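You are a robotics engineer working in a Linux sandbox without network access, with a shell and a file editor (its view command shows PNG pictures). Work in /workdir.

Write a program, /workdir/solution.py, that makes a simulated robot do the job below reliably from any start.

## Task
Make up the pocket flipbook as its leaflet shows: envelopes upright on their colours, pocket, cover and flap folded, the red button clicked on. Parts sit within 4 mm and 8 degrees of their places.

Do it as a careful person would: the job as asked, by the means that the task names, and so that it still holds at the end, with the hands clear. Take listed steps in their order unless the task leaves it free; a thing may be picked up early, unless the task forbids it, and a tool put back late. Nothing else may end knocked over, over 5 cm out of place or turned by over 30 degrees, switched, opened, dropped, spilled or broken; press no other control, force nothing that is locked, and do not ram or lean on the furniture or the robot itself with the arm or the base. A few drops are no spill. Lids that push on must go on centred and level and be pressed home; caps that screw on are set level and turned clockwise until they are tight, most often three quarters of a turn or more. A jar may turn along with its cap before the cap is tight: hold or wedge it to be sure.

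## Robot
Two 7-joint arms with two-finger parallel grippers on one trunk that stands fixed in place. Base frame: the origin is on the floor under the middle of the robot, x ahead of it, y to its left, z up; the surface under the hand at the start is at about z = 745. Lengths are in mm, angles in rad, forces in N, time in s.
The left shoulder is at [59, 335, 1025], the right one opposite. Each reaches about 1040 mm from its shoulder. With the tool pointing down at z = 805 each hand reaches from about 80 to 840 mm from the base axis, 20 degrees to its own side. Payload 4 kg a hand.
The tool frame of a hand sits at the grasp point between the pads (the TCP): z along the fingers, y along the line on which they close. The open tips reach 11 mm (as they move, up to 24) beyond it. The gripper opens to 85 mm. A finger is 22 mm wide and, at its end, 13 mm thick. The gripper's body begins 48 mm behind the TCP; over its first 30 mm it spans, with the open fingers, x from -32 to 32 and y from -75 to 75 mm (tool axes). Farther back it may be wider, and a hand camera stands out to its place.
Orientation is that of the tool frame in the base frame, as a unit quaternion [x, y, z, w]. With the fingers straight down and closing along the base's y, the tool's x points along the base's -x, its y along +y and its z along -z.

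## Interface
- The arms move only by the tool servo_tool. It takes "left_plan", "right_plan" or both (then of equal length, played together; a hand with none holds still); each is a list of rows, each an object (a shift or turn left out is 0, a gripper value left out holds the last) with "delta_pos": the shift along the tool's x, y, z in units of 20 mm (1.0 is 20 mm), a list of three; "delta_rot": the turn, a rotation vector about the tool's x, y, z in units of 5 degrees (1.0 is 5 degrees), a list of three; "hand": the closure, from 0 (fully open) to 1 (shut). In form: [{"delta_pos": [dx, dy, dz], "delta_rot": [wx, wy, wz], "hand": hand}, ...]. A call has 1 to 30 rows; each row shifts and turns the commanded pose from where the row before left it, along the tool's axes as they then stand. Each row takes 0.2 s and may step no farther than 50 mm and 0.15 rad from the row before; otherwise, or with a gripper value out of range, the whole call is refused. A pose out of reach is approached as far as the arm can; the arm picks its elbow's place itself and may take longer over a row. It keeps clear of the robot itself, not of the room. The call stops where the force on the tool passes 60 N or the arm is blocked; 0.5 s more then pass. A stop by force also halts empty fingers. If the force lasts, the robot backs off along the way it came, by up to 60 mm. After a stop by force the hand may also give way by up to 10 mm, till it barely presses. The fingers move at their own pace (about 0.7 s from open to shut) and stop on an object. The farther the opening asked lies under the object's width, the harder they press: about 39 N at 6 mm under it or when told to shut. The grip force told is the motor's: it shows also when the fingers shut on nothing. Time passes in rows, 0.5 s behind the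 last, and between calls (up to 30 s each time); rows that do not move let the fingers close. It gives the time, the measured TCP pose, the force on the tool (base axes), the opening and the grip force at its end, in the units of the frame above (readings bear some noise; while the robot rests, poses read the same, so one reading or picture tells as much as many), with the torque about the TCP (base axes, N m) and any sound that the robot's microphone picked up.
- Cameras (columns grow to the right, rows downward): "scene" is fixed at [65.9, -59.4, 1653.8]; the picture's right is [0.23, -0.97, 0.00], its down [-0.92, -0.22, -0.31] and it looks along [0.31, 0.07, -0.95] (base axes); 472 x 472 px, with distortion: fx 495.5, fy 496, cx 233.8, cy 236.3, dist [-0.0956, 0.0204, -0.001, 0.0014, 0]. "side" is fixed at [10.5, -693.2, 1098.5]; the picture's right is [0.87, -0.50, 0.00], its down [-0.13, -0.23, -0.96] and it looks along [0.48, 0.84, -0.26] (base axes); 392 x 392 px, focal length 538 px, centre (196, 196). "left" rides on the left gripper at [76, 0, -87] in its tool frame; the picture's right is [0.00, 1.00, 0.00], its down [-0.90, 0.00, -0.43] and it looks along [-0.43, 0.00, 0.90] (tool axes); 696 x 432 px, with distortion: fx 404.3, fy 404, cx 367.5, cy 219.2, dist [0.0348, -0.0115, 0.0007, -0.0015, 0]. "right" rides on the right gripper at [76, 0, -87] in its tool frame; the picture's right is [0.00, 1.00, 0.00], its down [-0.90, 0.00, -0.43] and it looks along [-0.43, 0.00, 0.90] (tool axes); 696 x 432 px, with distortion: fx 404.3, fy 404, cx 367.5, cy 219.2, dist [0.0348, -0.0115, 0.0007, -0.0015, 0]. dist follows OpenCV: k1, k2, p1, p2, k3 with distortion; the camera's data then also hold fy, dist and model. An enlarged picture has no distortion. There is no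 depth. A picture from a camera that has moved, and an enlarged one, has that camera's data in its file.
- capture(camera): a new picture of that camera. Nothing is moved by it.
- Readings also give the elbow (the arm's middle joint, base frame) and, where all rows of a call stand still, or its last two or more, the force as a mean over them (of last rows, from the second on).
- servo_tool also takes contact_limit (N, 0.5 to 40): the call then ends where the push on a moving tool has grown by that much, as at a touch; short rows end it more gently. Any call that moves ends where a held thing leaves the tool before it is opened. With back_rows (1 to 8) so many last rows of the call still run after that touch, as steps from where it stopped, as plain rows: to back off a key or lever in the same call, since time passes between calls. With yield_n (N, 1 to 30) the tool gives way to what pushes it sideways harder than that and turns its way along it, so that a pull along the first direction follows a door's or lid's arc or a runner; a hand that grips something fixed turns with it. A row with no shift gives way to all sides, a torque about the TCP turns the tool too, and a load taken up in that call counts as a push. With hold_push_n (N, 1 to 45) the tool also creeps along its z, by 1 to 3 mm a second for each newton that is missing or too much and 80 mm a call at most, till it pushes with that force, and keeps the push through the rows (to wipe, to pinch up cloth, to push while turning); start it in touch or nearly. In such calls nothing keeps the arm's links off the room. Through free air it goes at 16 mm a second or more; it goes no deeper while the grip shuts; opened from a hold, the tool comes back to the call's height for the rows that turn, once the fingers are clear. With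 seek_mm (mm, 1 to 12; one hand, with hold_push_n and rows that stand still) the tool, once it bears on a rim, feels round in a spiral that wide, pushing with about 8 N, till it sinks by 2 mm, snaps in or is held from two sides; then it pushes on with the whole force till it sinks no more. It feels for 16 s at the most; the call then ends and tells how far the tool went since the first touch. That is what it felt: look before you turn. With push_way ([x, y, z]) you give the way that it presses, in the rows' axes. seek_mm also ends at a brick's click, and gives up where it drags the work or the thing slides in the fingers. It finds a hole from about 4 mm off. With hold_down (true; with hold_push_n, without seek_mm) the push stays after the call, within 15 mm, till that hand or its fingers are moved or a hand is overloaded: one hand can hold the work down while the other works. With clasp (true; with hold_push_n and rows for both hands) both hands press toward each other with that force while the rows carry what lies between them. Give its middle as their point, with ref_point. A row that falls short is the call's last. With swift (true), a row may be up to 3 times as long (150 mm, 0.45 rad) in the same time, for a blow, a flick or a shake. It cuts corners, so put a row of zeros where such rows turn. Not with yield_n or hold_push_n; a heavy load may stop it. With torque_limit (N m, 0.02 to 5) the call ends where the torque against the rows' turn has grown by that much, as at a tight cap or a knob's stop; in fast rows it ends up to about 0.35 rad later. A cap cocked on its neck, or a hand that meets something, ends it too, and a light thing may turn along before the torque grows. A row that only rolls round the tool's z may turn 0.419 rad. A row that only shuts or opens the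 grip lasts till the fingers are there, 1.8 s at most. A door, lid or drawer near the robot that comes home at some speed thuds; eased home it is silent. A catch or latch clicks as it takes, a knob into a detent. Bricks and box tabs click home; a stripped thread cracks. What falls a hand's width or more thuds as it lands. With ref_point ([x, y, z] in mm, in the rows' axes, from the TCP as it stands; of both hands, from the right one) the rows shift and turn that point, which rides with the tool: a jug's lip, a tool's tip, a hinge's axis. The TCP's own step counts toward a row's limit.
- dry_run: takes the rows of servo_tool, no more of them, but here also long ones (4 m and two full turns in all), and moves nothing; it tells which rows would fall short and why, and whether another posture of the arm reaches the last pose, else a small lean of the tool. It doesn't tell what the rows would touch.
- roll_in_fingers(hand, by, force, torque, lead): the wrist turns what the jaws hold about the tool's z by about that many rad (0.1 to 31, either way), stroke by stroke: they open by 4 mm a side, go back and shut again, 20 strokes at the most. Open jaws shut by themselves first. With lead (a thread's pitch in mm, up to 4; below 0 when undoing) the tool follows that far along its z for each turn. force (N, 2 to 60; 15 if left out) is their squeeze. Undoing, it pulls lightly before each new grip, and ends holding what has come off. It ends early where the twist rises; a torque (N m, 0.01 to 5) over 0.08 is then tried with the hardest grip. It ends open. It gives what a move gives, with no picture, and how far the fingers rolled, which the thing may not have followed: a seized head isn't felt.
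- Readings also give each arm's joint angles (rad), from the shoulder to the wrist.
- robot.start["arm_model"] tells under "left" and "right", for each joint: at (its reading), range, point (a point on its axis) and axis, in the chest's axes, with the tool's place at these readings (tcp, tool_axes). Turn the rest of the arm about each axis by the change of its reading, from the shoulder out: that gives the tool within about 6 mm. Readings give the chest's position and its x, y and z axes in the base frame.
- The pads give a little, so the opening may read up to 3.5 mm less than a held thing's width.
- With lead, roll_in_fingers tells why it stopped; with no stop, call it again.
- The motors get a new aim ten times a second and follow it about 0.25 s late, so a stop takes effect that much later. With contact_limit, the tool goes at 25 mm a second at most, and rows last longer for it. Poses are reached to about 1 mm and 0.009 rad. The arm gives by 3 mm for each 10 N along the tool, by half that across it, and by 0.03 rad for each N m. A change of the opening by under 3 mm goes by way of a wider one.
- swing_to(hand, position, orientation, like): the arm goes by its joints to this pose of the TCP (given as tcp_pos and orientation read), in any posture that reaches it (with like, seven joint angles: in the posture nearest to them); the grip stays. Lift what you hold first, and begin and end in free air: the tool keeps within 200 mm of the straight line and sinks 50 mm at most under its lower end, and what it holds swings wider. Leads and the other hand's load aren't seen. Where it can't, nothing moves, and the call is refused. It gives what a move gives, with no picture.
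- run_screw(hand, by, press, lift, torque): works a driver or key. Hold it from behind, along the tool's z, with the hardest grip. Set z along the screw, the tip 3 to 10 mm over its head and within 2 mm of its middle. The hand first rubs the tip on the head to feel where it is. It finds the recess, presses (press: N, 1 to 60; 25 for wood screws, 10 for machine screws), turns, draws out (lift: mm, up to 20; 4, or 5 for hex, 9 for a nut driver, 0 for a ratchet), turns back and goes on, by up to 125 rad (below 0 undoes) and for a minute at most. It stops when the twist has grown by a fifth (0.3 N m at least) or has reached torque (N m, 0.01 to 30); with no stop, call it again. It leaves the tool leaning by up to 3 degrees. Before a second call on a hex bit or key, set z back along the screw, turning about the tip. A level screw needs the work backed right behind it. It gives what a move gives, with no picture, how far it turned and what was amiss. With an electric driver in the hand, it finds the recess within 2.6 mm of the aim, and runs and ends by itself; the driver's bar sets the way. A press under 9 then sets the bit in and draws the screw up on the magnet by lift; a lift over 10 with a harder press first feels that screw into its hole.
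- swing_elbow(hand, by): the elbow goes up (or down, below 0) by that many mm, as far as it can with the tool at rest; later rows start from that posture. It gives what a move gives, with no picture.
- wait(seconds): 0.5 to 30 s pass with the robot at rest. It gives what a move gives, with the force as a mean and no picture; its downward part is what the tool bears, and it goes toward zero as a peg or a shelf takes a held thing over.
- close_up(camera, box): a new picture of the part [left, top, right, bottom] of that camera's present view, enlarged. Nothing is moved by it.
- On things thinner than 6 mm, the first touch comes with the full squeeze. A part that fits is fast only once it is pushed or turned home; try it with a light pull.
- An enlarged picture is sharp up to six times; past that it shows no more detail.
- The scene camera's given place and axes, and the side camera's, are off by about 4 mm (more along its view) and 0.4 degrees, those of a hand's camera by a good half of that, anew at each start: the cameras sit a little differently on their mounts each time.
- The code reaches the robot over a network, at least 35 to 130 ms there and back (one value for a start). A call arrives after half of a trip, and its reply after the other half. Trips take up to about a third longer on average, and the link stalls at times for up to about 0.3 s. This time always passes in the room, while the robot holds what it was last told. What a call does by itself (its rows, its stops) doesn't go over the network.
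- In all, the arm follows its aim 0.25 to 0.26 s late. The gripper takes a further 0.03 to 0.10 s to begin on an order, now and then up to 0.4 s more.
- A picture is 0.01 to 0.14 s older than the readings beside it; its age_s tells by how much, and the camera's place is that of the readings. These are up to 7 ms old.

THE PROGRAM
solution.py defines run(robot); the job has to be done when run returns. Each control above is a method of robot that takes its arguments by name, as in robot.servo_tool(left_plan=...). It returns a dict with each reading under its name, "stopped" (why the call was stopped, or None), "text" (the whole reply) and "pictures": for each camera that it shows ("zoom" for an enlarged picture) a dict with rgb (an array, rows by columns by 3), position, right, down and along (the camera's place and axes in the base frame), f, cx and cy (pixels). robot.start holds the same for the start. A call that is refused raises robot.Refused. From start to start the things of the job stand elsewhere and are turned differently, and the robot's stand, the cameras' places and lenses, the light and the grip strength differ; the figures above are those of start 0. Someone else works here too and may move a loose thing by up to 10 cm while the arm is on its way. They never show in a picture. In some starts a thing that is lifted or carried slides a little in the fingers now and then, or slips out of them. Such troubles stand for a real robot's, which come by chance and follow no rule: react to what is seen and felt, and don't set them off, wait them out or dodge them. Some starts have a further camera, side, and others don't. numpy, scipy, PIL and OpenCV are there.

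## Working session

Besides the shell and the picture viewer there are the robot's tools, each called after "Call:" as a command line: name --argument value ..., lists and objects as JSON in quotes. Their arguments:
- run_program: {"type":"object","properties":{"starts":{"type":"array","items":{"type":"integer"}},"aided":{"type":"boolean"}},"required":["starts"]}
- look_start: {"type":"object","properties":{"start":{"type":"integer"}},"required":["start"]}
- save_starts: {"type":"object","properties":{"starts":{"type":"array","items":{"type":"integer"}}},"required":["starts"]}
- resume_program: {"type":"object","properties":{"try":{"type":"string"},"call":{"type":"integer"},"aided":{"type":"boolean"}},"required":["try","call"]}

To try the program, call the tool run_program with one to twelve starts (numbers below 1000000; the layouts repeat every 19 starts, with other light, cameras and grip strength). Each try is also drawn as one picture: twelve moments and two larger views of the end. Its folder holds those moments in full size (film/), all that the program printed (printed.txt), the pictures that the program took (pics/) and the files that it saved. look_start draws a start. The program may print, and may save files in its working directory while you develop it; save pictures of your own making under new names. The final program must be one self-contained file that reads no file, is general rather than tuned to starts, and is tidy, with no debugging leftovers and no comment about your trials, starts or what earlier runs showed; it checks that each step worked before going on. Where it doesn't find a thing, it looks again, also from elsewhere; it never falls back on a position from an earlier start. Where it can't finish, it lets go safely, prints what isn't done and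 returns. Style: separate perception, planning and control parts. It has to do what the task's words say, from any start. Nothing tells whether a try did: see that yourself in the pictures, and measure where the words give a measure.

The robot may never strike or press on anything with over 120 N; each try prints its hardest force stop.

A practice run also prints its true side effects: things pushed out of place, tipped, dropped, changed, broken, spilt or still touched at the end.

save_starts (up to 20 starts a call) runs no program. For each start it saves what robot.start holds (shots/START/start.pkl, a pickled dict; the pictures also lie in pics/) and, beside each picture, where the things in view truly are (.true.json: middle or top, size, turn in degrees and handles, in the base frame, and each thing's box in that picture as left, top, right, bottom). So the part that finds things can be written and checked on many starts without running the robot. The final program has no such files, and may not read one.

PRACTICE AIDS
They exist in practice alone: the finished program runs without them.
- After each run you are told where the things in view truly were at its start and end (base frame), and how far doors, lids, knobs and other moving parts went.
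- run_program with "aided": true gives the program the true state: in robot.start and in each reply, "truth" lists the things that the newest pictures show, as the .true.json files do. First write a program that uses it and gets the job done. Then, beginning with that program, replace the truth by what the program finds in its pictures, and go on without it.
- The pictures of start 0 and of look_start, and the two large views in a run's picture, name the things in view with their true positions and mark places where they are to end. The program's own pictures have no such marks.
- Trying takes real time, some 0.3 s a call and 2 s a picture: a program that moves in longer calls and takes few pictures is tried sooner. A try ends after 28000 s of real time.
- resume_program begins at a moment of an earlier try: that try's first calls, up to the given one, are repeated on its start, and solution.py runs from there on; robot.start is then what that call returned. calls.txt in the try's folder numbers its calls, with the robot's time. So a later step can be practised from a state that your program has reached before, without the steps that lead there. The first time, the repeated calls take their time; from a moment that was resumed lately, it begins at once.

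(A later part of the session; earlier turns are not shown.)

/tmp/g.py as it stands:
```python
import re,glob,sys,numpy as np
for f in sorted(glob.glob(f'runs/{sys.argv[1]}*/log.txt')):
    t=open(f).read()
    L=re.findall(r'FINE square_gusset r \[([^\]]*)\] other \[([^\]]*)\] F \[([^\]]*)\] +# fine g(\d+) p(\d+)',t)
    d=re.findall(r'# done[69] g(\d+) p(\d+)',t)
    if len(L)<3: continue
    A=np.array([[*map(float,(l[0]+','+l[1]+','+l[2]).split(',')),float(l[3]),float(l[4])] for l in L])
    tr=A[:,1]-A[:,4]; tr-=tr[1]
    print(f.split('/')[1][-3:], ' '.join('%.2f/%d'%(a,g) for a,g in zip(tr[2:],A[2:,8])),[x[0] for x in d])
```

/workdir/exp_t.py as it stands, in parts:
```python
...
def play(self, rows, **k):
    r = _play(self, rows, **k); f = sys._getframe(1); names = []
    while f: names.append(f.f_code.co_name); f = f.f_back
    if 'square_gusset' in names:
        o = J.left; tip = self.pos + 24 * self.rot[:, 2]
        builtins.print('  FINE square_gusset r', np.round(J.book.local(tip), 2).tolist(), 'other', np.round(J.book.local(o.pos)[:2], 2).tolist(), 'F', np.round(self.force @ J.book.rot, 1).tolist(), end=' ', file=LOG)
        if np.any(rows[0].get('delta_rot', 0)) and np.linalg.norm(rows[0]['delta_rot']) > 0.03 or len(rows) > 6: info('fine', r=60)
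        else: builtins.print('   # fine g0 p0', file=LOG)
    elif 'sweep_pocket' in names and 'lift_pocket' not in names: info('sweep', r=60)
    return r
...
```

Call:
run_program --starts '[258,260,261,262,263,264,265,266,267,268,269,270]' --aided true

```text
start 258: the program ran to its end; ended at 689 s after 333 calls; force stops 0; side effects: none; picture: runs/118_start258/film.png
truly, at the start (base frame, mm): scored flipbook middle [373.0, -65.0, 755.0], turned -92.0 degrees; hook-backed envelope middle [446.0, 160.0, 759.0], turned -91.0 degrees; hook-backed envelope middle [263.0, -203.0, 759.0], turned -93.0 degrees; hook-backed envelope middle [349.0, -208.0, 759.0], turned -93.0 degrees; hook-backed envelope middle [360.0, 162.0, 759.0], turned -91.0 degrees; closure button middle [480.0, 88.0, 751.0], turned -111.0 degrees; envelope rest middle [403.0, 161.0, 751.0], turned -1.0 degrees; scored flipbook closure flap middle [370.0, -135.0, 752.0], turned to 22.0 degrees (shut 90.0, open 0.0); snowy roof middle [372.0, 298.0, 775.0], turned -90.0 degrees; tall fir half middle [531.0, 310.0, 797.0], turned -90.0 degrees; window wall middle [469.0, 330.0, 780.0], turned -90.0 degrees; pocket flipbook leaflet middle [658.0, 9.0, 878.0], turned -76.0 degrees; scored flipbook wing middle [371.0, -113.0, 746.0], turned to -0.0 degrees (shut 90.0, open 0.0); scored flipbook cover middle [375.0, 29.0, 751.0], turned to 6.9 degrees (shut 90.0, open 0.0); envelope rest middle [306.0, -206.0, 751.0], turned -3.0 degrees; scored flipbook spine middle [374.0, -17.0, 746.0], turned to -0.0 degrees (shut 90.0, open 0.0)
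truly, at the end (base frame, mm): scored flipbook middle [375.0, -46.0, 755.0], turned -91.0 degrees; hook-backed envelope middle [406.0, -45.0, 753.0], turned 89.0 degrees; hook-backed envelope middle [344.0, -46.0, 753.0], turned 89.0 degrees; hook-backed envelope middle [406.0, -45.0, 748.0], turned -92.0 degrees; hook-backed envelope middle [344.0, -46.0, 748.0], turned -91.0 degrees; closure button middle [374.0, -65.0, 764.0], turned -67.0 degrees; short fir half middle [469.0, 414.0, 785.0], turned -90.0 degrees; door wall middle [469.0, 498.0, 796.0], turned -90.0 degrees; snowy roof middle [372.0, 298.0, 775.0], turned -90.0 degrees; village base middle [300.0, 530.0, 754.0], turned -90.0 degrees; window wall middle [469.0, 330.0, 780.0], turned -90.0 degrees; gable wall middle [531.0, 394.0, 806.0], turned -90.0 degrees; battery tea light middle [270.0, 305.0, 763.0], turned -90.0 degrees; window wall middle [469.0, 582.0, 790.0], turned -90.0 degrees; window wall middle [531.0, 478.0, 790.0], turned -90.0 degrees; tall fir half middle [531.0, 310.0, 797.0], turned -90.0 degrees
truly, parts that move: scored flipbook closure flap turns from 90 (shut) to 0 (open) degrees: 22 at the start, -0.2 to 90.7 on the way, 88.2 at the end; scored flipbook wing turns from 90 (shut) to 0 (open) degrees: -0 at the start, -1.6 to 104.3 on the way, 90.9 at the end; scored flipbook cover turns from 90 (shut) to 0 (open) degrees: 6.9 at the start, 2.8 to 101.9 on the way, 89.4 at the end; scored flipbook spine turns from 90 (shut) to 0 (open) degrees: -0 at the start, -3.2 to 99.9 on the way, 90.3 at the end; scored flipbook gusset turns from 90 (shut) to 0 (open) degrees: -0 at the start, -0 to 115.2 on the way, 109.8 at the end; scored flipbook pocket turns from 90 (shut) to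 0 (open) degrees: 20 at the start, -3.4 to 97.9 on the way, 68.6 at the end
ALL DONE 333 688.9

start 260: the program ran to its end; ended at 689 s after 339 calls; force stops 0; side effects: none; picture: runs/118_start260/film.png
truly, at the start (base frame, mm): scored flipbook middle [381.0, -88.0, 755.0], turned -74.0 degrees; hook-backed envelope middle [397.0, 87.0, 759.0], turned -91.0 degrees; hook-backed envelope middle [323.0, -283.0, 759.0], turned -106.0 degrees; hook-backed envelope middle [405.0, -306.0, 759.0], turned -106.0 degrees; hook-backed envelope middle [311.0, 88.0, 759.0], turned -91.0 degrees; closure button middle [279.0, -41.0, 751.0], turned -109.0 degrees; tall fir half middle [531.0, 210.0, 797.0], turned -90.0 degrees; window wall middle [469.0, 230.0, 780.0], turned -90.0 degrees; pocket flipbook leaflet middle [626.0, -107.0, 878.0], turned -87.0 degrees; gable wall middle [531.0, 294.0, 806.0], turned -90.0 degrees; snowy roof middle [372.0, 198.0, 775.0], turned -90.0 degrees; envelope rest middle [354.0, 87.0, 751.0], turned -1.0 degrees; scored flipbook cover middle [355.0, 1.0, 751.0], turned to 6.9 degrees (shut 90.0, open 0.0); envelope rest middle [364.0, -294.0, 751.0], turned -16.0 degrees; short fir half middle [469.0, 314.0, 785.0], turned -90.0 degrees; scored flipbook spine middle [368.0, -42.0, 746.0], turned to -0.0 degrees (shut 90.0, open 0.0)
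truly, at the end (base frame, mm): scored flipbook middle [413.0, -93.0, 755.0], turned -95.0 degrees; hook-backed envelope middle [444.0, -94.0, 753.0], turned 86.0 degrees; hook-backed envelope middle [382.0, -90.0, 753.0], turned 86.0 degrees; hook-backed envelope middle [444.0, -94.0, 748.0], turned -95.0 degrees; hook-backed envelope middle [382.0, -91.0, 748.0], turned -95.0 degrees; closure button middle [411.0, -112.0, 764.0], turned 97.0 degrees; village base middle [300.0, 430.0, 754.0], turned -90.0 degrees; door wall middle [469.0, 398.0, 796.0], turned -90.0 degrees; window wall middle [469.0, 482.0, 790.0], turned -90.0 degrees; short fir half middle [469.0, 314.0, 785.0], turned -90.0 degrees; envelope rest middle [364.0, -294.0, 751.0], turned -16.0 degrees; gable wall middle [531.0, 462.0, 796.0], turned -90.0 degrees; window wall middle [531.0, 378.0, 790.0], turned -90.0 degrees; card holder middle [500.0, 430.0, 752.0], turned -90.0 degrees; gable wall middle [531.0, 294.0, 806.0], turned -90.0 degrees; tall fir half middle [531.0, 546.0, 796.0], turned -90.0 degrees
truly, parts that move: scored flipbook cover turns from 90 (shut) to 0 (open) degrees: 6.9 at the start, 2.9 to 93.6 on the way, 89 at the end; scored flipbook spine turns from 90 (shut) to 0 (open) degrees: -0 at the start, -3.2 to 99.9 on the way, 90.7 at the end; scored flipbook gusset turns from 90 (shut) to 0 (open) degrees: -0 at the start, -0 to 104.8 on the way, 98.9 at the end; scored flipbook wing turns from 90 (shut) to 0 (open) degrees: -0 at the start, -2.2 to 106.1 on the way, 85.8 at the end; scored flipbook pocket turns from 90 (shut) to 0 (open) degrees: 20 at the start, 2.2 to 96.9 on the way, 79.8 at the end; scored flipbook closure flap turns from 90 (shut) to 0 (open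) degrees: 22 at the start, -0.3 to 96.5 on the way, 93.3 at the end
ALL DONE 339 689.0

start 261: the program ran to its end; ended at 700 s after 332 calls; force stops 0; side effects: none; picture: runs/118_start261/film.png
truly, at the start (base frame, mm): scored flipbook middle [382.0, -55.0, 755.0], turned -86.0 degrees; hook-backed envelope middle [420.0, 162.0, 759.0], turned -96.0 degrees; hook-backed envelope middle [269.0, -161.0, 759.0], turned -114.0 degrees; hook-backed envelope middle [347.0, -196.0, 759.0], turned -114.0 degrees; hook-backed envelope middle [335.0, 170.0, 759.0], turned -96.0 degrees; closure button middle [237.0, 56.0, 751.0], turned -135.0 degrees; scored flipbook closure flap middle [387.0, -125.0, 752.0], turned to 22.0 degrees (shut 90.0, open 0.0); envelope rest middle [377.0, 166.0, 751.0], turned -6.0 degrees; snowy roof middle [372.0, 298.0, 775.0], turned -90.0 degrees; window wall middle [469.0, 330.0, 780.0], turned -90.0 degrees; tall fir half middle [531.0, 310.0, 797.0], turned -90.0 degrees; scored flipbook wing middle [386.0, -103.0, 746.0], turned to -0.0 degrees (shut 90.0, open 0.0); envelope rest middle [308.0, -179.0, 751.0], turned -24.0 degrees; scored flipbook cover middle [376.0, 38.0, 751.0], turned to 6.9 degrees (shut 90.0, open 0.0); pocket flipbook leaflet middle [661.0, -1.0, 878.0], turned -102.0 degrees; gable wall middle [531.0, 394.0, 806.0], turned -90.0 degrees
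truly, at the end (base frame, mm): scored flipbook middle [382.0, -50.0, 755.0], turned -86.0 degrees; hook-backed envelope middle [413.0, -45.0, 753.0], turned 94.0 degrees; hook-backed envelope middle [351.0, -50.0, 753.0], turned 94.0 degrees; hook-backed envelope middle [413.0, -49.0, 748.0], turned -86.0 degrees; hook-backed envelope middle [352.0, -51.0, 748.0], turned -86.0 degrees; closure button middle [383.0, -69.0, 764.0], turned 138.0 degrees; short fir half middle [469.0, 414.0, 785.0], turned -90.0 degrees; door wall middle [469.0, 498.0, 796.0], turned -90.0 degrees; snowy roof middle [372.0, 298.0, 775.0], turned -90.0 degrees; village base middle [300.0, 530.0, 754.0], turned -90.0 degrees; window wall middle [469.0, 330.0, 780.0], turned -90.0 degrees; gable wall middle [531.0, 394.0, 806.0], turned -90.0 degrees; battery tea light middle [270.0, 305.0, 763.0], turned -90.0 degrees; window wall middle [469.0, 582.0, 790.0], turned -90.0 degrees; window wall middle [531.0, 478.0, 790.0], turned -90.0 degrees; tall fir half middle [531.0, 310.0, 797.0], turned -90.0 degrees
truly, parts that move: scored flipbook closure flap turns from 90 (shut) to 0 (open) degrees: 22 at the start, -0.2 to 93.9 on the way, 91.8 at the end; scored flipbook wing turns from 90 (shut) to 0 (open) degrees: -0 at the start, -2 to 105.1 on the way, 87.3 at the end; scored flipbook cover turns from 90 (shut) to 0 (open) degrees: 6.9 at the start, 2.1 to 92.7 on the way, 89.4 at the end; scored flipbook spine turns from 90 (shut) to 0 (open) degrees: -0 at the start, -3.2 to 99.9 on the way, 90.3 at the end; scored flipbook gusset turns from 90 (shut) to 0 (open) degrees: -0 at the start, -0 to 93.3 on the way, 88.2 at the end; scored flipbook pocket turns from 90 (shut) to 0 (open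) degrees: 20 at the start, 9.5 to 97.6 on the way, 90.5 at the end
ALL DONE 332 699.9

start 262: the program ran to its end; ended at 675 s after 334 calls; force stops 0; side effects: none; picture: runs/118_start262/film.png
truly, at the start (base frame, mm): scored flipbook middle [430.0, -76.0, 755.0], turned -97.0 degrees; hook-backed envelope middle [520.0, 108.0, 759.0], turned -87.0 degrees; hook-backed envelope middle [309.0, -249.0, 759.0], turned -97.0 degrees; hook-backed envelope middle [394.0, -259.0, 759.0], turned -97.0 degrees; hook-backed envelope middle [434.0, 103.0, 759.0], turned -87.0 degrees; closure button middle [529.0, -309.0, 751.0], turned 77.0 degrees; tall fir half middle [581.0, 210.0, 797.0], turned -90.0 degrees; window wall middle [519.0, 230.0, 780.0], turned -90.0 degrees; snowy roof middle [422.0, 198.0, 775.0], turned -90.0 degrees; envelope rest middle [477.0, 105.0, 751.0], turned 3.0 degrees; gable wall middle [581.0, 294.0, 806.0], turned -90.0 degrees; short fir half middle [519.0, 314.0, 785.0], turned -90.0 degrees; scored flipbook cover middle [442.0, 16.0, 751.0], turned to 6.9 degrees (shut 90.0, open 0.0); pocket flipbook leaflet middle [670.0, -72.0, 878.0], turned -91.0 degrees; scored flipbook spine middle [436.0, -29.0, 746.0], turned to -0.0 degrees (shut 90.0, open 0.0); window wall middle [581.0, 378.0, 790.0], turned -90.0 degrees
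truly, at the end (base frame, mm): scored flipbook middle [433.0, -86.0, 755.0], turned -97.0 degrees; hook-backed envelope middle [463.0, -88.0, 753.0], turned 83.0 degrees; hook-backed envelope middle [403.0, -81.0, 753.0], turned 83.0 degrees; hook-backed envelope middle [464.0, -90.0, 748.0], turned -97.0 degrees; hook-backed envelope middle [401.0, -82.0, 748.0], turned -97.0 degrees; closure button middle [431.0, -105.0, 764.0], turned 132.0 degrees; village base middle [350.0, 430.0, 754.0], turned -90.0 degrees; door wall middle [519.0, 398.0, 796.0], turned -90.0 degrees; window wall middle [519.0, 482.0, 790.0], turned -90.0 degrees; envelope rest middle [352.0, -254.0, 751.0], turned -7.0 degrees; short fir half middle [519.0, 314.0, 785.0], turned -90.0 degrees; gable wall middle [581.0, 462.0, 796.0], turned -90.0 degrees; window wall middle [581.0, 378.0, 790.0], turned -90.0 degrees; card holder middle [550.0, 430.0, 752.0], turned -90.0 degrees; battery tea light middle [320.0, 205.0, 763.0], turned -90.0 degrees; snowy roof middle [422.0, 198.0, 775.0], turned -90.0 degrees
truly, parts that move: scored flipbook cover turns from 90 (shut) to 0 (open) degrees: 6.9 at the start, 2.8 to 97 on the way, 89.6 at the end; scored flipbook spine turns from 90 (shut) to 0 (open) degrees: -0 at the start, -3.2 to 99.9 on the way, 90.1 at the end; scored flipbook gusset turns from 90 (shut) to 0 (open) degrees: -0 at the start, -0 to 96.7 on the way, 92 at the end; scored flipbook wing turns from 90 (shut) to 0 (open) degrees: -0 at the start, -1.8 to 101.5 on the way, 84.7 at the end; scored flipbook pocket turns from 90 (shut) to 0 (open) degrees: 20 at the start, 8.4 to 98.1 on the way, 86.7 at the end; scored flipbook closure flap turns from 90 (shut) to 0 (open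) degrees: 22 at the start, -0.2 to 96.2 on the way, 94.3 at the end
ALL DONE 334 674.9

start 263: the program ran to its end; ended at 607 s after 317 calls; force stops 0; side effects: none; picture: runs/118_start263/film.png
truly, at the start (base frame, mm): scored flipbook middle [429.0, -41.0, 755.0], turned -100.0 degrees; hook-backed envelope middle [398.0, 151.0, 759.0], turned -88.0 degrees; hook-backed envelope middle [331.0, -211.0, 759.0], turned -110.0 degrees; hook-backed envelope middle [412.0, -240.0, 759.0], turned -110.0 degrees; hook-backed envelope middle [312.0, 148.0, 759.0], turned -88.0 degrees; closure button middle [368.0, -125.0, 751.0], turned 73.0 degrees; tall fir half middle [581.0, 260.0, 797.0], turned -90.0 degrees; window wall middle [519.0, 280.0, 780.0], turned -90.0 degrees; snowy roof middle [422.0, 248.0, 775.0], turned -90.0 degrees; scored flipbook cover middle [444.0, 51.0, 751.0], turned to 6.9 degrees (shut 90.0, open 0.0); gable wall middle [581.0, 344.0, 806.0], turned -90.0 degrees; pocket flipbook leaflet middle [629.0, -63.0, 878.0], turned -86.0 degrees; envelope rest middle [355.0, 150.0, 751.0], turned 2.0 degrees; short fir half middle [519.0, 364.0, 785.0], turned -90.0 degrees; scored flipbook spine middle [437.0, 6.0, 746.0], turned to -0.0 degrees (shut 90.0, open 0.0); envelope rest middle [372.0, -226.0, 751.0], turned -20.0 degrees
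truly, at the end (base frame, mm): scored flipbook middle [429.0, -44.0, 755.0], turned -100.0 degrees; hook-backed envelope middle [461.0, -47.0, 753.0], turned 81.0 degrees; hook-backed envelope middle [400.0, -37.0, 753.0], turned 80.0 degrees; hook-backed envelope middle [460.0, -49.0, 748.0], turned -100.0 degrees; hook-backed envelope middle [399.0, -38.0, 748.0], turned -100.0 degrees; closure button middle [425.0, -62.0, 764.0], turned 3.0 degrees; village base middle [350.0, 480.0, 754.0], turned -90.0 degrees; door wall middle [519.0, 448.0, 796.0], turned -90.0 degrees; short fir half middle [519.0, 364.0, 785.0], turned -90.0 degrees; window wall middle [519.0, 532.0, 790.0], turned -90.0 degrees; battery tea light middle [320.0, 255.0, 763.0], turned -90.0 degrees; snowy roof middle [422.0, 248.0, 775.0], turned -90.0 degrees; window wall middle [519.0, 280.0, 780.0], turned -90.0 degrees; window wall middle [581.0, 428.0, 790.0], turned -90.0 degrees; envelope rest middle [372.0, -226.0, 751.0], turned -20.0 degrees; gable wall middle [581.0, 344.0, 806.0], turned -90.0 degrees
truly, parts that move: scored flipbook cover turns from 90 (shut) to 0 (open) degrees: 6.9 at the start, 2.9 to 94.7 on the way, 87.8 at the end; scored flipbook spine turns from 90 (shut) to 0 (open) degrees: -0 at the start, -3.2 to 99.9 on the way, 91.8 at the end; scored flipbook wing turns from 90 (shut) to 0 (open) degrees: -0 at the start, -1.8 to 104.8 on the way, 88.3 at the end; scored flipbook gusset turns from 90 (shut) to 0 (open) degrees: -0 at the start, -0 to 95.2 on the way, 89.6 at the end; scored flipbook closure flap turns from 90 (shut) to 0 (open) degrees: 22 at the start, -0.2 to 93.2 on the way, 90.7 at the end; scored flipbook pocket turns from 90 (shut) to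 0 (open) degrees: 20 at the start, 7.4 to 98.9 on the way, 89.2 at the end
ALL DONE 317 607.0

start 264: the program ran to its end; ended at 590 s after 319 calls; force stops 0; side effects: none; picture: runs/118_start264/film.png
truly, at the start (base frame, mm): scored flipbook middle [437.0, -16.0, 755.0], turned -104.0 degrees; hook-backed envelope middle [440.0, 177.0, 759.0], turned -70.0 degrees; hook-backed envelope middle [451.0, -202.0, 759.0], turned -75.0 degrees; hook-backed envelope middle [535.0, -180.0, 759.0], turned -75.0 degrees; hook-backed envelope middle [360.0, 147.0, 759.0], turned -70.0 degrees; closure button middle [317.0, -11.0, 751.0], turned 150.0 degrees; snowy roof middle [472.0, 298.0, 775.0], turned -90.0 degrees; window wall middle [569.0, 330.0, 780.0], turned -90.0 degrees; envelope rest middle [493.0, -191.0, 751.0], turned 15.0 degrees; tall fir half middle [631.0, 310.0, 797.0], turned -90.0 degrees; envelope rest middle [400.0, 162.0, 751.0], turned 20.0 degrees; battery tea light middle [370.0, 305.0, 763.0], turned -90.0 degrees; scored flipbook cover middle [459.0, 75.0, 751.0], turned to 6.9 degrees (shut 90.0, open 0.0); gable wall middle [631.0, 394.0, 806.0], turned -90.0 degrees; short fir half middle [569.0, 414.0, 785.0], turned -90.0 degrees; scored flipbook spine middle [448.0, 30.0, 746.0], turned to -0.0 degrees (shut 90.0, open 0.0)
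truly, at the end (base frame, mm): scored flipbook middle [437.0, -20.0, 755.0], turned -104.0 degrees; hook-backed envelope middle [468.0, -23.0, 753.0], turned 76.0 degrees; hook-backed envelope middle [408.0, -9.0, 753.0], turned 76.0 degrees; hook-backed envelope middle [467.0, -27.0, 748.0], turned -105.0 degrees; hook-backed envelope middle [406.0, -13.0, 748.0], turned -104.0 degrees; closure button middle [432.0, -38.0, 764.0], turned 107.0 degrees; village base middle [400.0, 530.0, 754.0], turned -90.0 degrees; battery tea light middle [370.0, 305.0, 763.0], turned -90.0 degrees; snowy roof middle [472.0, 298.0, 775.0], turned -90.0 degrees; door wall middle [569.0, 498.0, 796.0], turned -90.0 degrees; short fir half middle [569.0, 414.0, 785.0], turned -90.0 degrees; window wall middle [569.0, 330.0, 780.0], turned -90.0 degrees; gable wall middle [631.0, 394.0, 806.0], turned -90.0 degrees; window wall middle [631.0, 478.0, 790.0], turned -90.0 degrees; envelope rest middle [400.0, 162.0, 751.0], turned 20.0 degrees; card holder middle [600.0, 530.0, 752.0], turned -90.0 degrees
truly, parts that move: scored flipbook cover turns from 90 (shut) to 0 (open) degrees: 6.9 at the start, 2.9 to 106.2 on the way, 98.8 at the end; scored flipbook spine turns from 90 (shut) to 0 (open) degrees: -0 at the start, -3.2 to 99.9 on the way, 80.8 at the end; scored flipbook closure flap turns from 90 (shut) to 0 (open) degrees: 22 at the start, -0.1 to 91.2 on the way, 87 at the end; scored flipbook wing turns from 90 (shut) to 0 (open) degrees: -0 at the start, -1.9 to 108.2 on the way, 92 at the end; scored flipbook gusset turns from 90 (shut) to 0 (open) degrees: -0 at the start, -0 to 92.8 on the way, 90.4 at the end; scored flipbook pocket turns from 90 (shut) to 0 (open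) degrees: 20 at the start, 8.4 to 97.1 on the way, 88.3 at the end
ALL DONE 319 589.1

start 265: the program ran to its end; ended at 545 s after 312 calls; force stops 0; side effects: none; picture: runs/118_start265/film.png
truly, at the start (base frame, mm): scored flipbook middle [354.0, -19.0, 755.0], turned -94.0 degrees; hook-backed envelope middle [424.0, 174.0, 759.0], turned -109.0 degrees; hook-backed envelope middle [359.0, -179.0, 759.0], turned -101.0 degrees; hook-backed envelope middle [444.0, -196.0, 759.0], turned -101.0 degrees; hook-backed envelope middle [342.0, 201.0, 759.0], turned -109.0 degrees; closure button middle [248.0, -142.0, 751.0], turned -127.0 degrees; tall fir half middle [531.0, 310.0, 797.0], turned -90.0 degrees; window wall middle [469.0, 330.0, 780.0], turned -90.0 degrees; envelope rest middle [383.0, 188.0, 751.0], turned -19.0 degrees; gable wall middle [531.0, 394.0, 806.0], turned -90.0 degrees; snowy roof middle [372.0, 298.0, 775.0], turned -90.0 degrees; pocket flipbook leaflet middle [639.0, -14.0, 878.0], turned -90.0 degrees; scored flipbook cover middle [359.0, 74.0, 751.0], turned to 6.9 degrees (shut 90.0, open 0.0); short fir half middle [469.0, 414.0, 785.0], turned -90.0 degrees; envelope rest middle [402.0, -188.0, 751.0], turned -11.0 degrees; scored flipbook spine middle [357.0, 29.0, 746.0], turned to -0.0 degrees (shut 90.0, open 0.0)
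truly, at the end (base frame, mm): scored flipbook middle [354.0, -20.0, 755.0], turned -94.0 degrees; hook-backed envelope middle [386.0, -19.0, 753.0], turned 86.0 degrees; hook-backed envelope middle [323.0, -19.0, 753.0], turned 87.0 degrees; hook-backed envelope middle [386.0, -21.0, 748.0], turned -94.0 degrees; hook-backed envelope middle [325.0, -17.0, 748.0], turned -94.0 degrees; closure button middle [353.0, -39.0, 764.0], turned -129.0 degrees; door wall middle [469.0, 498.0, 796.0], turned -90.0 degrees; short fir half middle [469.0, 414.0, 785.0], turned -90.0 degrees; snowy roof middle [372.0, 298.0, 775.0], turned -90.0 degrees; village base middle [300.0, 530.0, 754.0], turned -90.0 degrees; window wall middle [469.0, 330.0, 780.0], turned -90.0 degrees; battery tea light middle [270.0, 305.0, 763.0], turned -90.0 degrees; gable wall middle [531.0, 394.0, 806.0], turned -90.0 degrees; window wall middle [469.0, 582.0, 790.0], turned -90.0 degrees; window wall middle [531.0, 478.0, 790.0], turned -90.0 degrees; tall fir half middle [531.0, 310.0, 797.0], turned -90.0 degrees
truly, parts that move: scored flipbook cover turns from 90 (shut) to 0 (open) degrees: 6.9 at the start, 2.9 to 95.4 on the way, 91.1 at the end; scored flipbook spine turns from 90 (shut) to 0 (open) degrees: -0 at the start, -3.2 to 99.9 on the way, 88.6 at the end; scored flipbook gusset turns from 90 (shut) to 0 (open) degrees: -0 at the start, -0 to 88.9 on the way, 75.2 at the end; scored flipbook wing turns from 90 (shut) to 0 (open) degrees: -0 at the start, -2.3 to 106.7 on the way, 86.7 at the end; scored flipbook pocket turns from 90 (shut) to 0 (open) degrees: 20 at the start, 17 to 105.8 on the way, 103.4 at the end; scored flipbook closure flap turns from 90 (shut) to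 0 (open) degrees: 22 at the start, -0.3 to 94.1 on the way, 92.3 at the end
ALL DONE 312 545.0

start 266: the program ran to its end; ended at 589 s after 325 calls; force stops 0; side effects: none; picture: runs/118_start266/film.png
truly, at the start (base frame, mm): scored flipbook middle [326.0, 0.0, 755.0], turned -69.0 degrees; hook-backed envelope middle [450.0, 196.0, 759.0], turned -83.0 degrees; hook-backed envelope middle [347.0, -198.0, 759.0], turned -85.0 degrees; hook-backed envelope middle [432.0, -190.0, 759.0], turned -85.0 degrees; hook-backed envelope middle [365.0, 186.0, 759.0], turned -83.0 degrees; closure button middle [485.0, 4.0, 751.0], turned -83.0 degrees; tall fir half middle [531.0, 310.0, 797.0], turned -90.0 degrees; window wall middle [469.0, 330.0, 780.0], turned -90.0 degrees; gable wall middle [531.0, 394.0, 806.0], turned -90.0 degrees; short fir half middle [469.0, 414.0, 785.0], turned -90.0 degrees; snowy roof middle [372.0, 298.0, 775.0], turned -90.0 degrees; envelope rest middle [407.0, 191.0, 751.0], turned 7.0 degrees; pocket flipbook leaflet middle [636.0, 41.0, 878.0], turned -89.0 degrees; window wall middle [531.0, 478.0, 790.0], turned -90.0 degrees; envelope rest middle [390.0, -194.0, 751.0], turned 5.0 degrees; door wall middle [469.0, 498.0, 796.0], turned -90.0 degrees
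truly, at the end (base frame, mm): scored flipbook middle [347.0, -17.0, 755.0], turned -76.0 degrees; hook-backed envelope middle [375.0, -7.0, 753.0], turned 103.0 degrees; hook-backed envelope middle [316.0, -21.0, 753.0], turned 104.0 degrees; hook-backed envelope middle [379.0, -9.0, 748.0], turned -76.0 degrees; hook-backed envelope middle [316.0, -24.0, 748.0], turned -77.0 degrees; closure button middle [351.0, -36.0, 764.0], turned -24.0 degrees; door wall middle [469.0, 498.0, 796.0], turned -90.0 degrees; short fir half middle [469.0, 414.0, 785.0], turned -90.0 degrees; snowy roof middle [372.0, 298.0, 775.0], turned -90.0 degrees; village base middle [300.0, 530.0, 754.0], turned -90.0 degrees; window wall middle [469.0, 330.0, 780.0], turned -90.0 degrees; battery tea light middle [270.0, 305.0, 763.0], turned -90.0 degrees; gable wall middle [531.0, 394.0, 806.0], turned -90.0 degrees; window wall middle [469.0, 582.0, 790.0], turned -90.0 degrees; window wall middle [531.0, 478.0, 790.0], turned -90.0 degrees; tall fir half middle [531.0, 310.0, 797.0], turned -90.0 degrees
truly, parts that move: scored flipbook spine turns from 90 (shut) to 0 (open) degrees: -0 at the start, -3.2 to 99.9 on the way, 83.4 at the end; scored flipbook cover turns from 90 (shut) to 0 (open) degrees: 6.9 at the start, 2.9 to 100 on the way, 96.3 at the end; scored flipbook gusset turns from 90 (shut) to 0 (open) degrees: -0 at the start, -0 to 98.4 on the way, 93.4 at the end; scored flipbook wing turns from 90 (shut) to 0 (open) degrees: -0 at the start, -1.9 to 107.6 on the way, 86.2 at the end; scored flipbook pocket turns from 90 (shut) to 0 (open) degrees: 20 at the start, 4.4 to 100.4 on the way, 85.4 at the end; scored flipbook closure flap turns from 90 (shut) to 0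 (open) degrees: 22 at the start, -0.3 to 94.8 on the way, 92.9 at the end
ALL DONE 325 589.1

start 267: the program ran to its end; ended at 583 s after 301 calls; force stops 0; side effects: none; picture: runs/118_start267/film.png
truly, at the start (base frame, mm): scored flipbook middle [380.0, -39.0, 755.0], turned -78.0 degrees; hook-backed envelope middle [354.0, 173.0, 759.0], turned -82.0 degrees; hook-backed envelope middle [367.0, -174.0, 759.0], turned -81.0 degrees; hook-backed envelope middle [452.0, -160.0, 759.0], turned -81.0 degrees; hook-backed envelope middle [269.0, 162.0, 759.0], turned -82.0 degrees; closure button middle [488.0, -29.0, 751.0], turned -103.0 degrees; tall fir half middle [531.0, 310.0, 797.0], turned -90.0 degrees; pocket flipbook leaflet middle [643.0, 15.0, 878.0], turned -89.0 degrees; envelope rest middle [409.0, -167.0, 751.0], turned 9.0 degrees; window wall middle [469.0, 330.0, 780.0], turned -90.0 degrees; scored flipbook closure flap middle [395.0, -108.0, 752.0], turned to 22.0 degrees (shut 90.0, open 0.0); gable wall middle [531.0, 394.0, 806.0], turned -90.0 degrees; snowy roof middle [372.0, 298.0, 775.0], turned -90.0 degrees; scored flipbook wing middle [390.0, -87.0, 746.0], turned to -0.0 degrees (shut 90.0, open 0.0); scored flipbook cover middle [362.0, 52.0, 751.0], turned to 6.9 degrees (shut 90.0, open 0.0); envelope rest middle [312.0, 168.0, 751.0], turned 8.0 degrees
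truly, at the end (base frame, mm): scored flipbook middle [378.0, -24.0, 755.0], turned -87.0 degrees; hook-backed envelope middle [408.0, -20.0, 753.0], turned 93.0 degrees; hook-backed envelope middle [346.0, -25.0, 753.0], turned 92.0 degrees; hook-backed envelope middle [408.0, -22.0, 748.0], turned -87.0 degrees; hook-backed envelope middle [348.0, -26.0, 748.0], turned -87.0 degrees; closure button middle [379.0, -43.0, 764.0], turned -54.0 degrees; short fir half middle [469.0, 414.0, 785.0], turned -90.0 degrees; snowy roof middle [372.0, 298.0, 775.0], turned -90.0 degrees; village base middle [300.0, 530.0, 754.0], turned -90.0 degrees; window wall middle [469.0, 330.0, 780.0], turned -90.0 degrees; battery tea light middle [270.0, 305.0, 763.0], turned -90.0 degrees; gable wall middle [531.0, 394.0, 806.0], turned -90.0 degrees; tall fir half middle [531.0, 310.0, 797.0], turned -90.0 degrees; card holder middle [500.0, 530.0, 752.0], turned -90.0 degrees; envelope rest middle [312.0, 168.0, 751.0], turned 8.0 degrees; envelope rest middle [409.0, -167.0, 751.0], turned 9.0 degrees
truly, parts that move: scored flipbook closure flap turns from 90 (shut) to 0 (open) degrees: 22 at the start, -0.3 to 95 on the way, 92.8 at the end; scored flipbook wing turns from 90 (shut) to 0 (open) degrees: -0 at the start, -1.7 to 103.6 on the way, 86.3 at the end; scored flipbook cover turns from 90 (shut) to 0 (open) degrees: 6.9 at the start, 2.8 to 98.6 on the way, 87.8 at the end; scored flipbook spine turns from 90 (shut) to 0 (open) degrees: -0 at the start, -3.2 to 99.9 on the way, 91.9 at the end; scored flipbook gusset turns from 90 (shut) to 0 (open) degrees: -0 at the start, -0 to 109.3 on the way, 104.5 at the end; scored flipbook pocket turns from 90 (shut) to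 0 (open) degrees: 20 at the start, -2.9 to 101.4 on the way, 74 at the end
ALL DONE 301 583.1

start 268: the program ran to its end; ended at 768 s after 367 calls; force stops 0; side effects: none; picture: runs/118_start268/film.png
truly, at the start (base frame, mm): scored flipbook middle [360.0, -34.0, 755.0], turned -102.0 degrees; hook-backed envelope middle [371.0, 179.0, 759.0], turned -90.0 degrees; hook-backed envelope middle [322.0, -186.0, 759.0], turned -90.0 degrees; hook-backed envelope middle [408.0, -186.0, 759.0], turned -90.0 degrees; hook-backed envelope middle [285.0, 180.0, 759.0], turned -90.0 degrees; closure button middle [268.0, -116.0, 751.0], turned 43.0 degrees; tall fir half middle [531.0, 310.0, 797.0], turned -90.0 degrees; window wall middle [469.0, 330.0, 780.0], turned -90.0 degrees; pocket flipbook leaflet middle [570.0, -16.0, 878.0], turned -95.0 degrees; snowy roof middle [372.0, 298.0, 775.0], turned -90.0 degrees; gable wall middle [531.0, 394.0, 806.0], turned -90.0 degrees; scored flipbook cover middle [379.0, 58.0, 751.0], turned to 6.9 degrees (shut 90.0, open 0.0); envelope rest middle [328.0, 179.0, 751.0], turned 0.0 degrees; short fir half middle [469.0, 414.0, 785.0], turned -90.0 degrees; envelope rest middle [365.0, -186.0, 751.0], turned 0.0 degrees; scored flipbook spine middle [370.0, 13.0, 746.0], turned to -0.0 degrees (shut 90.0, open 0.0)
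truly, at the end (base frame, mm): scored flipbook middle [363.0, -35.0, 755.0], turned -96.0 degrees; hook-backed envelope middle [394.0, -36.0, 753.0], turned 84.0 degrees; hook-backed envelope middle [333.0, -31.0, 753.0], turned 84.0 degrees; hook-backed envelope middle [394.0, -39.0, 748.0], turned -97.0 degrees; hook-backed envelope middle [334.0, -32.0, 748.0], turned -96.0 degrees; closure button middle [361.0, -54.0, 764.0], turned -37.0 degrees; door wall middle [469.0, 498.0, 796.0], turned -90.0 degrees; short fir half middle [469.0, 414.0, 785.0], turned -90.0 degrees; snowy roof middle [372.0, 298.0, 775.0], turned -90.0 degrees; village base middle [300.0, 530.0, 754.0], turned -90.0 degrees; window wall middle [469.0, 330.0, 780.0], turned -90.0 degrees; gable wall middle [531.0, 394.0, 806.0], turned -90.0 degrees; battery tea light middle [270.0, 305.0, 763.0], turned -90.0 degrees; window wall middle [469.0, 582.0, 790.0], turned -90.0 degrees; window wall middle [531.0, 478.0, 790.0], turned -90.0 degrees; tall fir half middle [531.0, 310.0, 797.0], turned -90.0 degrees
truly, parts that move: scored flipbook cover turns from 90 (shut) to 0 (open) degrees: 6.9 at the start, 2.9 to 96 on the way, 92.9 at the end; scored flipbook spine turns from 90 (shut) to 0 (open) degrees: -0 at the start, -3.2 to 99.9 on the way, 86.7 at the end; scored flipbook gusset turns from 90 (shut) to 0 (open) degrees: -0 at the start, -0 to 94.3 on the way, 86 at the end; scored flipbook wing turns from 90 (shut) to 0 (open) degrees: -0 at the start, -1.8 to 103.4 on the way, 93.5 at the end; scored flipbook pocket turns from 90 (shut) to 0 (open) degrees: 20 at the start, 8.5 to 99.2 on the way, 92.8 at the end; scored flipbook closure flap turns from 90 (shut) to 0 (open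) degrees: 22 at the start, -0.2 to 90.8 on the way, 85.5 at the end
ALL DONE 367 768.3

start 269: the program ran to its end; ended at 649 s after 331 calls; force stops 0; side effects: none; picture: runs/118_start269/film.png
truly, at the start (base frame, mm): scored flipbook middle [452.0, -33.0, 755.0], turned -86.0 degrees; hook-backed envelope middle [480.0, 137.0, 759.0], turned -80.0 degrees; hook-backed envelope middle [407.0, -232.0, 759.0], turned -90.0 degrees; hook-backed envelope middle [493.0, -233.0, 759.0], turned -90.0 degrees; hook-backed envelope middle [395.0, 122.0, 759.0], turned -80.0 degrees; closure button middle [461.0, -135.0, 751.0], turned -157.0 degrees; snowy roof middle [472.0, 248.0, 775.0], turned -90.0 degrees; window wall middle [569.0, 280.0, 780.0], turned -90.0 degrees; tall fir half middle [631.0, 260.0, 797.0], turned -90.0 degrees; envelope rest middle [438.0, 130.0, 751.0], turned 10.0 degrees; scored flipbook cover middle [446.0, 60.0, 751.0], turned to 6.9 degrees (shut 90.0, open 0.0); gable wall middle [631.0, 344.0, 806.0], turned -90.0 degrees; envelope rest middle [450.0, -233.0, 751.0], turned 0.0 degrees; scored flipbook spine middle [449.0, 14.0, 746.0], turned to -0.0 degrees (shut 90.0, open 0.0); short fir half middle [569.0, 364.0, 785.0], turned -90.0 degrees; battery tea light middle [370.0, 255.0, 763.0], turned -90.0 degrees
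truly, at the end (base frame, mm): scored flipbook middle [459.0, -63.0, 755.0], turned -87.0 degrees; hook-backed envelope middle [489.0, -58.0, 753.0], turned 94.0 degrees; hook-backed envelope middle [429.0, -63.0, 753.0], turned 93.0 degrees; hook-backed envelope middle [491.0, -61.0, 748.0], turned -86.0 degrees; hook-backed envelope middle [428.0, -64.0, 748.0], turned -87.0 degrees; closure button middle [460.0, -82.0, 764.0], turned 86.0 degrees; village base middle [400.0, 480.0, 754.0], turned -90.0 degrees; battery tea light middle [370.0, 255.0, 763.0], turned -90.0 degrees; snowy roof middle [472.0, 248.0, 775.0], turned -90.0 degrees; short fir half middle [569.0, 364.0, 785.0], turned -90.0 degrees; envelope rest middle [450.0, -233.0, 751.0], turned 0.0 degrees; window wall middle [569.0, 280.0, 780.0], turned -90.0 degrees; window wall middle [631.0, 428.0, 790.0], turned -90.0 degrees; gable wall middle [631.0, 344.0, 806.0], turned -90.0 degrees; card holder middle [600.0, 480.0, 752.0], turned -90.0 degrees; envelope rest middle [438.0, 134.0, 751.0], turned 8.0 degrees
truly, parts that move: scored flipbook cover turns from 90 (shut) to 0 (open) degrees: 6.9 at the start, 2.9 to 99.7 on the way, 91.1 at the end; scored flipbook spine turns from 90 (shut) to 0 (open) degrees: -0 at the start, -3.1 to 99.9 on the way, 88.6 at the end; scored flipbook closure flap turns from 90 (shut) to 0 (open) degrees: 22 at the start, -0.2 to 98.9 on the way, 96.9 at the end; scored flipbook gusset turns from 90 (shut) to 0 (open) degrees: -0 at the start, -0 to 101.2 on the way, 95.5 at the end; scored flipbook wing turns from 90 (shut) to 0 (open) degrees: -0 at the start, -5.1 to 102.6 on the way, 82.1 at the end; scored flipbook pocket turns from 90 (shut) to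 0 (open) degrees: 20 at the start, 7.1 to 98.2 on the way, 83.3 at the end
ALL DONE 331 648.9

start 270: the program ran to its end; ended at 642 s after 334 calls; force stops 0; side effects: none; picture: runs/118_start270/film.png
truly, at the start (base frame, mm): scored flipbook middle [521.0, -45.0, 755.0], turned -111.0 degrees; hook-backed envelope middle [748.0, 43.0, 759.0], turned -132.0 degrees; hook-backed envelope middle [397.0, -134.0, 759.0], turned -134.0 degrees; hook-backed envelope middle [459.0, -194.0, 759.0], turned -134.0 degrees; hook-backed envelope middle [684.0, 101.0, 759.0], turned -132.0 degrees; closure button middle [407.0, -9.0, 751.0], turned 132.0 degrees; scored flipbook closure flap middle [496.0, -111.0, 752.0], turned to 22.0 degrees (shut 90.0, open 0.0); envelope rest middle [428.0, -164.0, 751.0], turned -44.0 degrees; scored flipbook wing middle [504.0, -91.0, 746.0], turned to -0.0 degrees (shut 90.0, open 0.0); pocket flipbook leaflet middle [744.0, -286.0, 878.0], turned -134.0 degrees; scored flipbook pocket middle [443.0, -28.0, 751.0], turned to 20.0 degrees (shut 90.0, open 0.0); scored flipbook gusset middle [462.0, -23.0, 746.0], turned to -0.0 degrees (shut 90.0, open 0.0); scored flipbook spine middle [538.0, -1.0, 746.0], turned to -0.0 degrees (shut 90.0, open 0.0); scored flipbook cover middle [554.0, 42.0, 751.0], turned to 6.9 degrees (shut 90.0, open 0.0); battery tea light middle [689.0, 237.0, 763.0], turned -135.0 degrees; snowy roof middle [757.0, 160.0, 775.0], turned -135.0 degrees
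truly, at the end (base frame, mm): scored flipbook middle [524.0, -47.0, 755.0], turned -111.0 degrees; hook-backed envelope middle [552.0, -54.0, 753.0], turned 69.0 degrees; hook-backed envelope middle [497.0, -34.0, 753.0], turned 69.0 degrees; hook-backed envelope middle [553.0, -58.0, 748.0], turned -111.0 degrees; hook-backed envelope middle [495.0, -35.0, 748.0], turned -112.0 degrees; closure button middle [517.0, -64.0, 764.0], turned 81.0 degrees; envelope rest middle [428.0, -164.0, 751.0], turned -44.0 degrees
truly, parts that move: scored flipbook closure flap turns from 90 (shut) to 0 (open) degrees: 22 at the start, -0.1 to 90.7 on the way, 87.7 at the end; scored flipbook wing turns from 90 (shut) to 0 (open) degrees: -0 at the start, -1.5 to 106.7 on the way, 91.4 at the end; scored flipbook pocket turns from 90 (shut) to 0 (open) degrees: 20 at the start, 5.3 to 98.1 on the way, 84.5 at the end; scored flipbook gusset turns from 90 (shut) to 0 (open) degrees: -0 at the start, -0 to 97.7 on the way, 94.2 at the end; scored flipbook spine turns from 90 (shut) to 0 (open) degrees: -0 at the start, -2.9 to 98.6 on the way, 87.5 at the end; scored flipbook cover turns from 90 (shut) to 0 (open) degrees: 6.9 at the start, 0.1 to 99.8 on the way, 92.2 at the end
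ALL DONE 334 641.3
```

```bash
cd /workdir; python /tmp/g.py 118 | sed 's#/0##g'; for t in 258 267 265 260; do echo $t; grep -E "FINE|# sweep|# done6" runs/118*$t*/log.txt | sed 's/FINE square_gusset//; s/s0 c[0-9]* w[01] f22//; s/(r.*//; s/# fine g0 p0//' | cut -c1-125; done
```

```text
258 -0.01 0.95 1.68 2.78 2.88 3.57 ['107', '110']
260 -0.16 0.65 1.23 3.12 3.81 4.44/97 4.89/99 ['98', '99']
261 0.09 1.08 2.24 2.69 3.14 3.78 4.67/92 ['88', '88']
262 0.29 0.84 2.31 2.89 2.68 3.91 4.65/95 ['92', '92']
263 0.16 0.98 1.46 2.66 2.99 3.53 5.01/95 ['90', '90']
264 0.20 1.30 2.06 2.52 3.27 3.86 4.48/92 4.68/93 ['92', '90']
265 0.49 1.66 1.96 2.39 2.59 3.32 4.63 ['78', '75']
266 -0.11 0.25 1.12 2.17 2.14 3.21 3.31 3.99 4.65/98 ['93', '94']
267 -0.01 0.21 0.89 1.77 3.39 3.59 ['102', '105']
268 0.14 0.63 2.22 2.50 2.99 3.16 4.03 4.74/94 ['88', '86']
269 0.35 0.73 0.94 2.97 3.08 3.08 4.19 4.98/97 ['94', '96']
270 0.47 1.33 2.41 2.98 3.30 4.06 4.26/91 4.84/97 ['94', '94']
258
   # sweep g4 p78  [0.5 0.7 0. ] -0.3 0 
   r [24.46, -83.12, 2.53] other [-6.7, 35.62] F [-1.3, -0.2, 0.9]    
   r [24.6, -75.32, 2.53] other [-6.7, 35.62] F [-0.5, -6.8, 1.9]    # fine g9 p98  [0.5 0.7 0. ] -0.3 0 
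   r [25.04, -74.62, 3.82] other [-6.52, 36.33] F [0.3, -6.2, -0.9]    
   r [25.39, -73.66, 5.13] other [-6.42, 36.33] F [-0.6, -5.9, 0.4]    
   r [25.51, -72.93, 5.62] other [-6.42, 36.33] F [-0.9, -4.9, 0.4]    
   r [25.37, -71.83, 6.42] other [-6.42, 36.33] F [-1.2, -2.8, 0.3]    
   r [25.36, -71.63, 6.42] other [-6.43, 36.43] F [0.1, -3.6, -0.9]    
   r [25.24, -70.94, 6.52] other [-6.43, 36.43] F [-1.5, -3.7, -0.8]    
   r [25.72, -69.38, 5.73] other [-6.33, 36.43] F [0.2, -3.5, -3.0]    # fine g106 p-3  [1.5 1.8 0. ] 0.7 0 
   # sweep g95 p68  [1.5 1.8 0. ] 0.7 0 
   # sweep g103 p78  [1.5 1.8 0. ] 0.7 0 
   # sweep g104 p77  [1.5 1.8 0. ] 0.7 0 
   # done6 g107 p74  [ 0.4 -0.   0. ] 0.3 0 
267
   # sweep g5 p80  [ 1.3 -0.   0. ] 0.3 0 
   r [23.51, -82.45, 2.41] other [-7.34, 35.18] F [-0.9, 0.5, -0.1]    
   r [23.61, -76.39, 2.52] other [-7.24, 35.18] F [0.2, -6.9, 2.1]    # fine g5 p101  [ 1.3 -0.   0. ] 0.3 0 
   r [24.01, -75.92, 3.3] other [-7.01, 35.66] F [1.2, -6.7, -0.5]    
   r [24.13, -75.6, 4.11] other [-6.9, 35.76] F [-0.5, -7.5, -0.6]    
   r [24.08, -74.92, 5.1] other [-6.9, 35.76] F [1.4, -6.2, 0.2]    
   r [24.34, -74.04, 6.0] other [-6.9, 35.76] F [0.9, -5.5, 0.8]    
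   r [23.95, -72.42, 6.42] other [-6.9, 35.76] F [0.4, -4.1, 1.5]    
   r [23.97, -72.22, 6.52] other [-6.9, 35.76] F [1.2, -4.0, 1.3]    
   r [24.33, -70.51, 6.13] other [-6.9, 35.76] F [0.0, -4.1, -1.1]    # fine g105 p-3  [1.4 1.  0. ] 0.3 0 
   # sweep g94 p70  [1.4 1.  0. ] 0.3 0 
   # sweep g100 p81  [2.4 0.9 0. ] 0.3 0 
   # sweep g100 p81  [2.4 0.9 0. ] 0.3 0 
   # done6 g102 p78  [0.5 0.1 0. ] 0.1 0 
265
   # sweep g5 p79  [-0.1  0.4  0. ] 0.4 0 
   r [23.91, -82.92, 2.33] other [-7.77, 35.68] F [0.7, -0.7, 0.1]    
   r [24.06, -75.81, 2.64] other [-7.68, 35.89] F [1.0, -6.1, 1.5]    # fine g6 p101  [-0.1  0.4  0. ] 0.4 0 
   r [24.51, -74.69, 3.33] other [-7.12, 36.52] F [-0.2, -6.7, 0.0]    
   r [24.55, -73.42, 5.23] other [-7.12, 36.62] F [2.3, -6.1, 0.8]    
   r [24.52, -73.02, 5.63] other [-7.13, 36.72] F [0.9, -5.9, 1.1]    
   r [24.43, -72.59, 6.32] other [-7.13, 36.72] F [3.7, -4.9, 2.3]    
   r [24.42, -72.39, 6.42] other [-7.13, 36.72] F [3.6, -5.8, 2.9]    
   r [24.52, -71.66, 6.51] other [-7.13, 36.72] F [3.5, -4.9, 3.1]    
   r [24.54, -70.35, 6.81] other [-7.13, 36.72] F [2.0, -5.0, 1.0]    
   # sweep g75 p90  [0.9 1.4 0. ] 0.4 0 
   # sweep g78 p103  [0.9 1.4 0. ] 0.4 0 
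   # sweep g78 p103  [0.9 1.4 0. ] 0.4 0 
   # done6 g78 p104  [0.6 0.2 0. ] 0.3 0 
260
   # sweep g5 p81  [ 1.4 -0.3  0. ] 0.3 0 
   r [23.75, -83.35, 2.64] other [-7.41, 35.19] F [-0.8, 0.1, 0.2]    
   r [23.44, -76.6, 2.54] other [-7.42, 35.29] F [-0.4, -7.0, 1.6]    # fine g9 p97  [ 1.4 -0.3  0. ] 0.3 0 
   r [24.29, -75.93, 3.24] other [-6.98, 36.12] F [-0.6, -5.8, -0.2]    
   r [24.44, -75.12, 4.52] other [-6.98, 36.12] F [-0.2, -5.8, 0.2]    
   r [24.19, -74.44, 5.32] other [-6.99, 36.22] F [1.9, -5.5, 1.5]    
   r [24.37, -72.55, 6.42] other [-6.99, 36.22] F [1.4, -4.1, 1.6]    
   r [24.21, -71.86, 6.62] other [-6.99, 36.22] F [0.1, -3.8, -0.8]    
   r [24.31, -71.22, 6.12] other [-6.89, 36.23] F [-0.5, -3.9, -1.2]    # fine g97 p4  [1.3 0.7 0. ] 0.3 0 
   r [24.54, -70.77, 5.76] other [-6.89, 36.23] F [0.7, -2.9, -2.2]    # fine g99 p2  [1.3 0.7 0. ] 0.3 0 
   # sweep g90 p75  [1.3 0.7 0. ] 0.3 0 
   # sweep g94 p87  [1.3 0.7 0. ] 0.3 0 
   # sweep g95 p86  [1.3 0.7 0. ] 0.3 0 
   # done6 g98 p84  [0.  1.2 0. ] 0.2 0 
```

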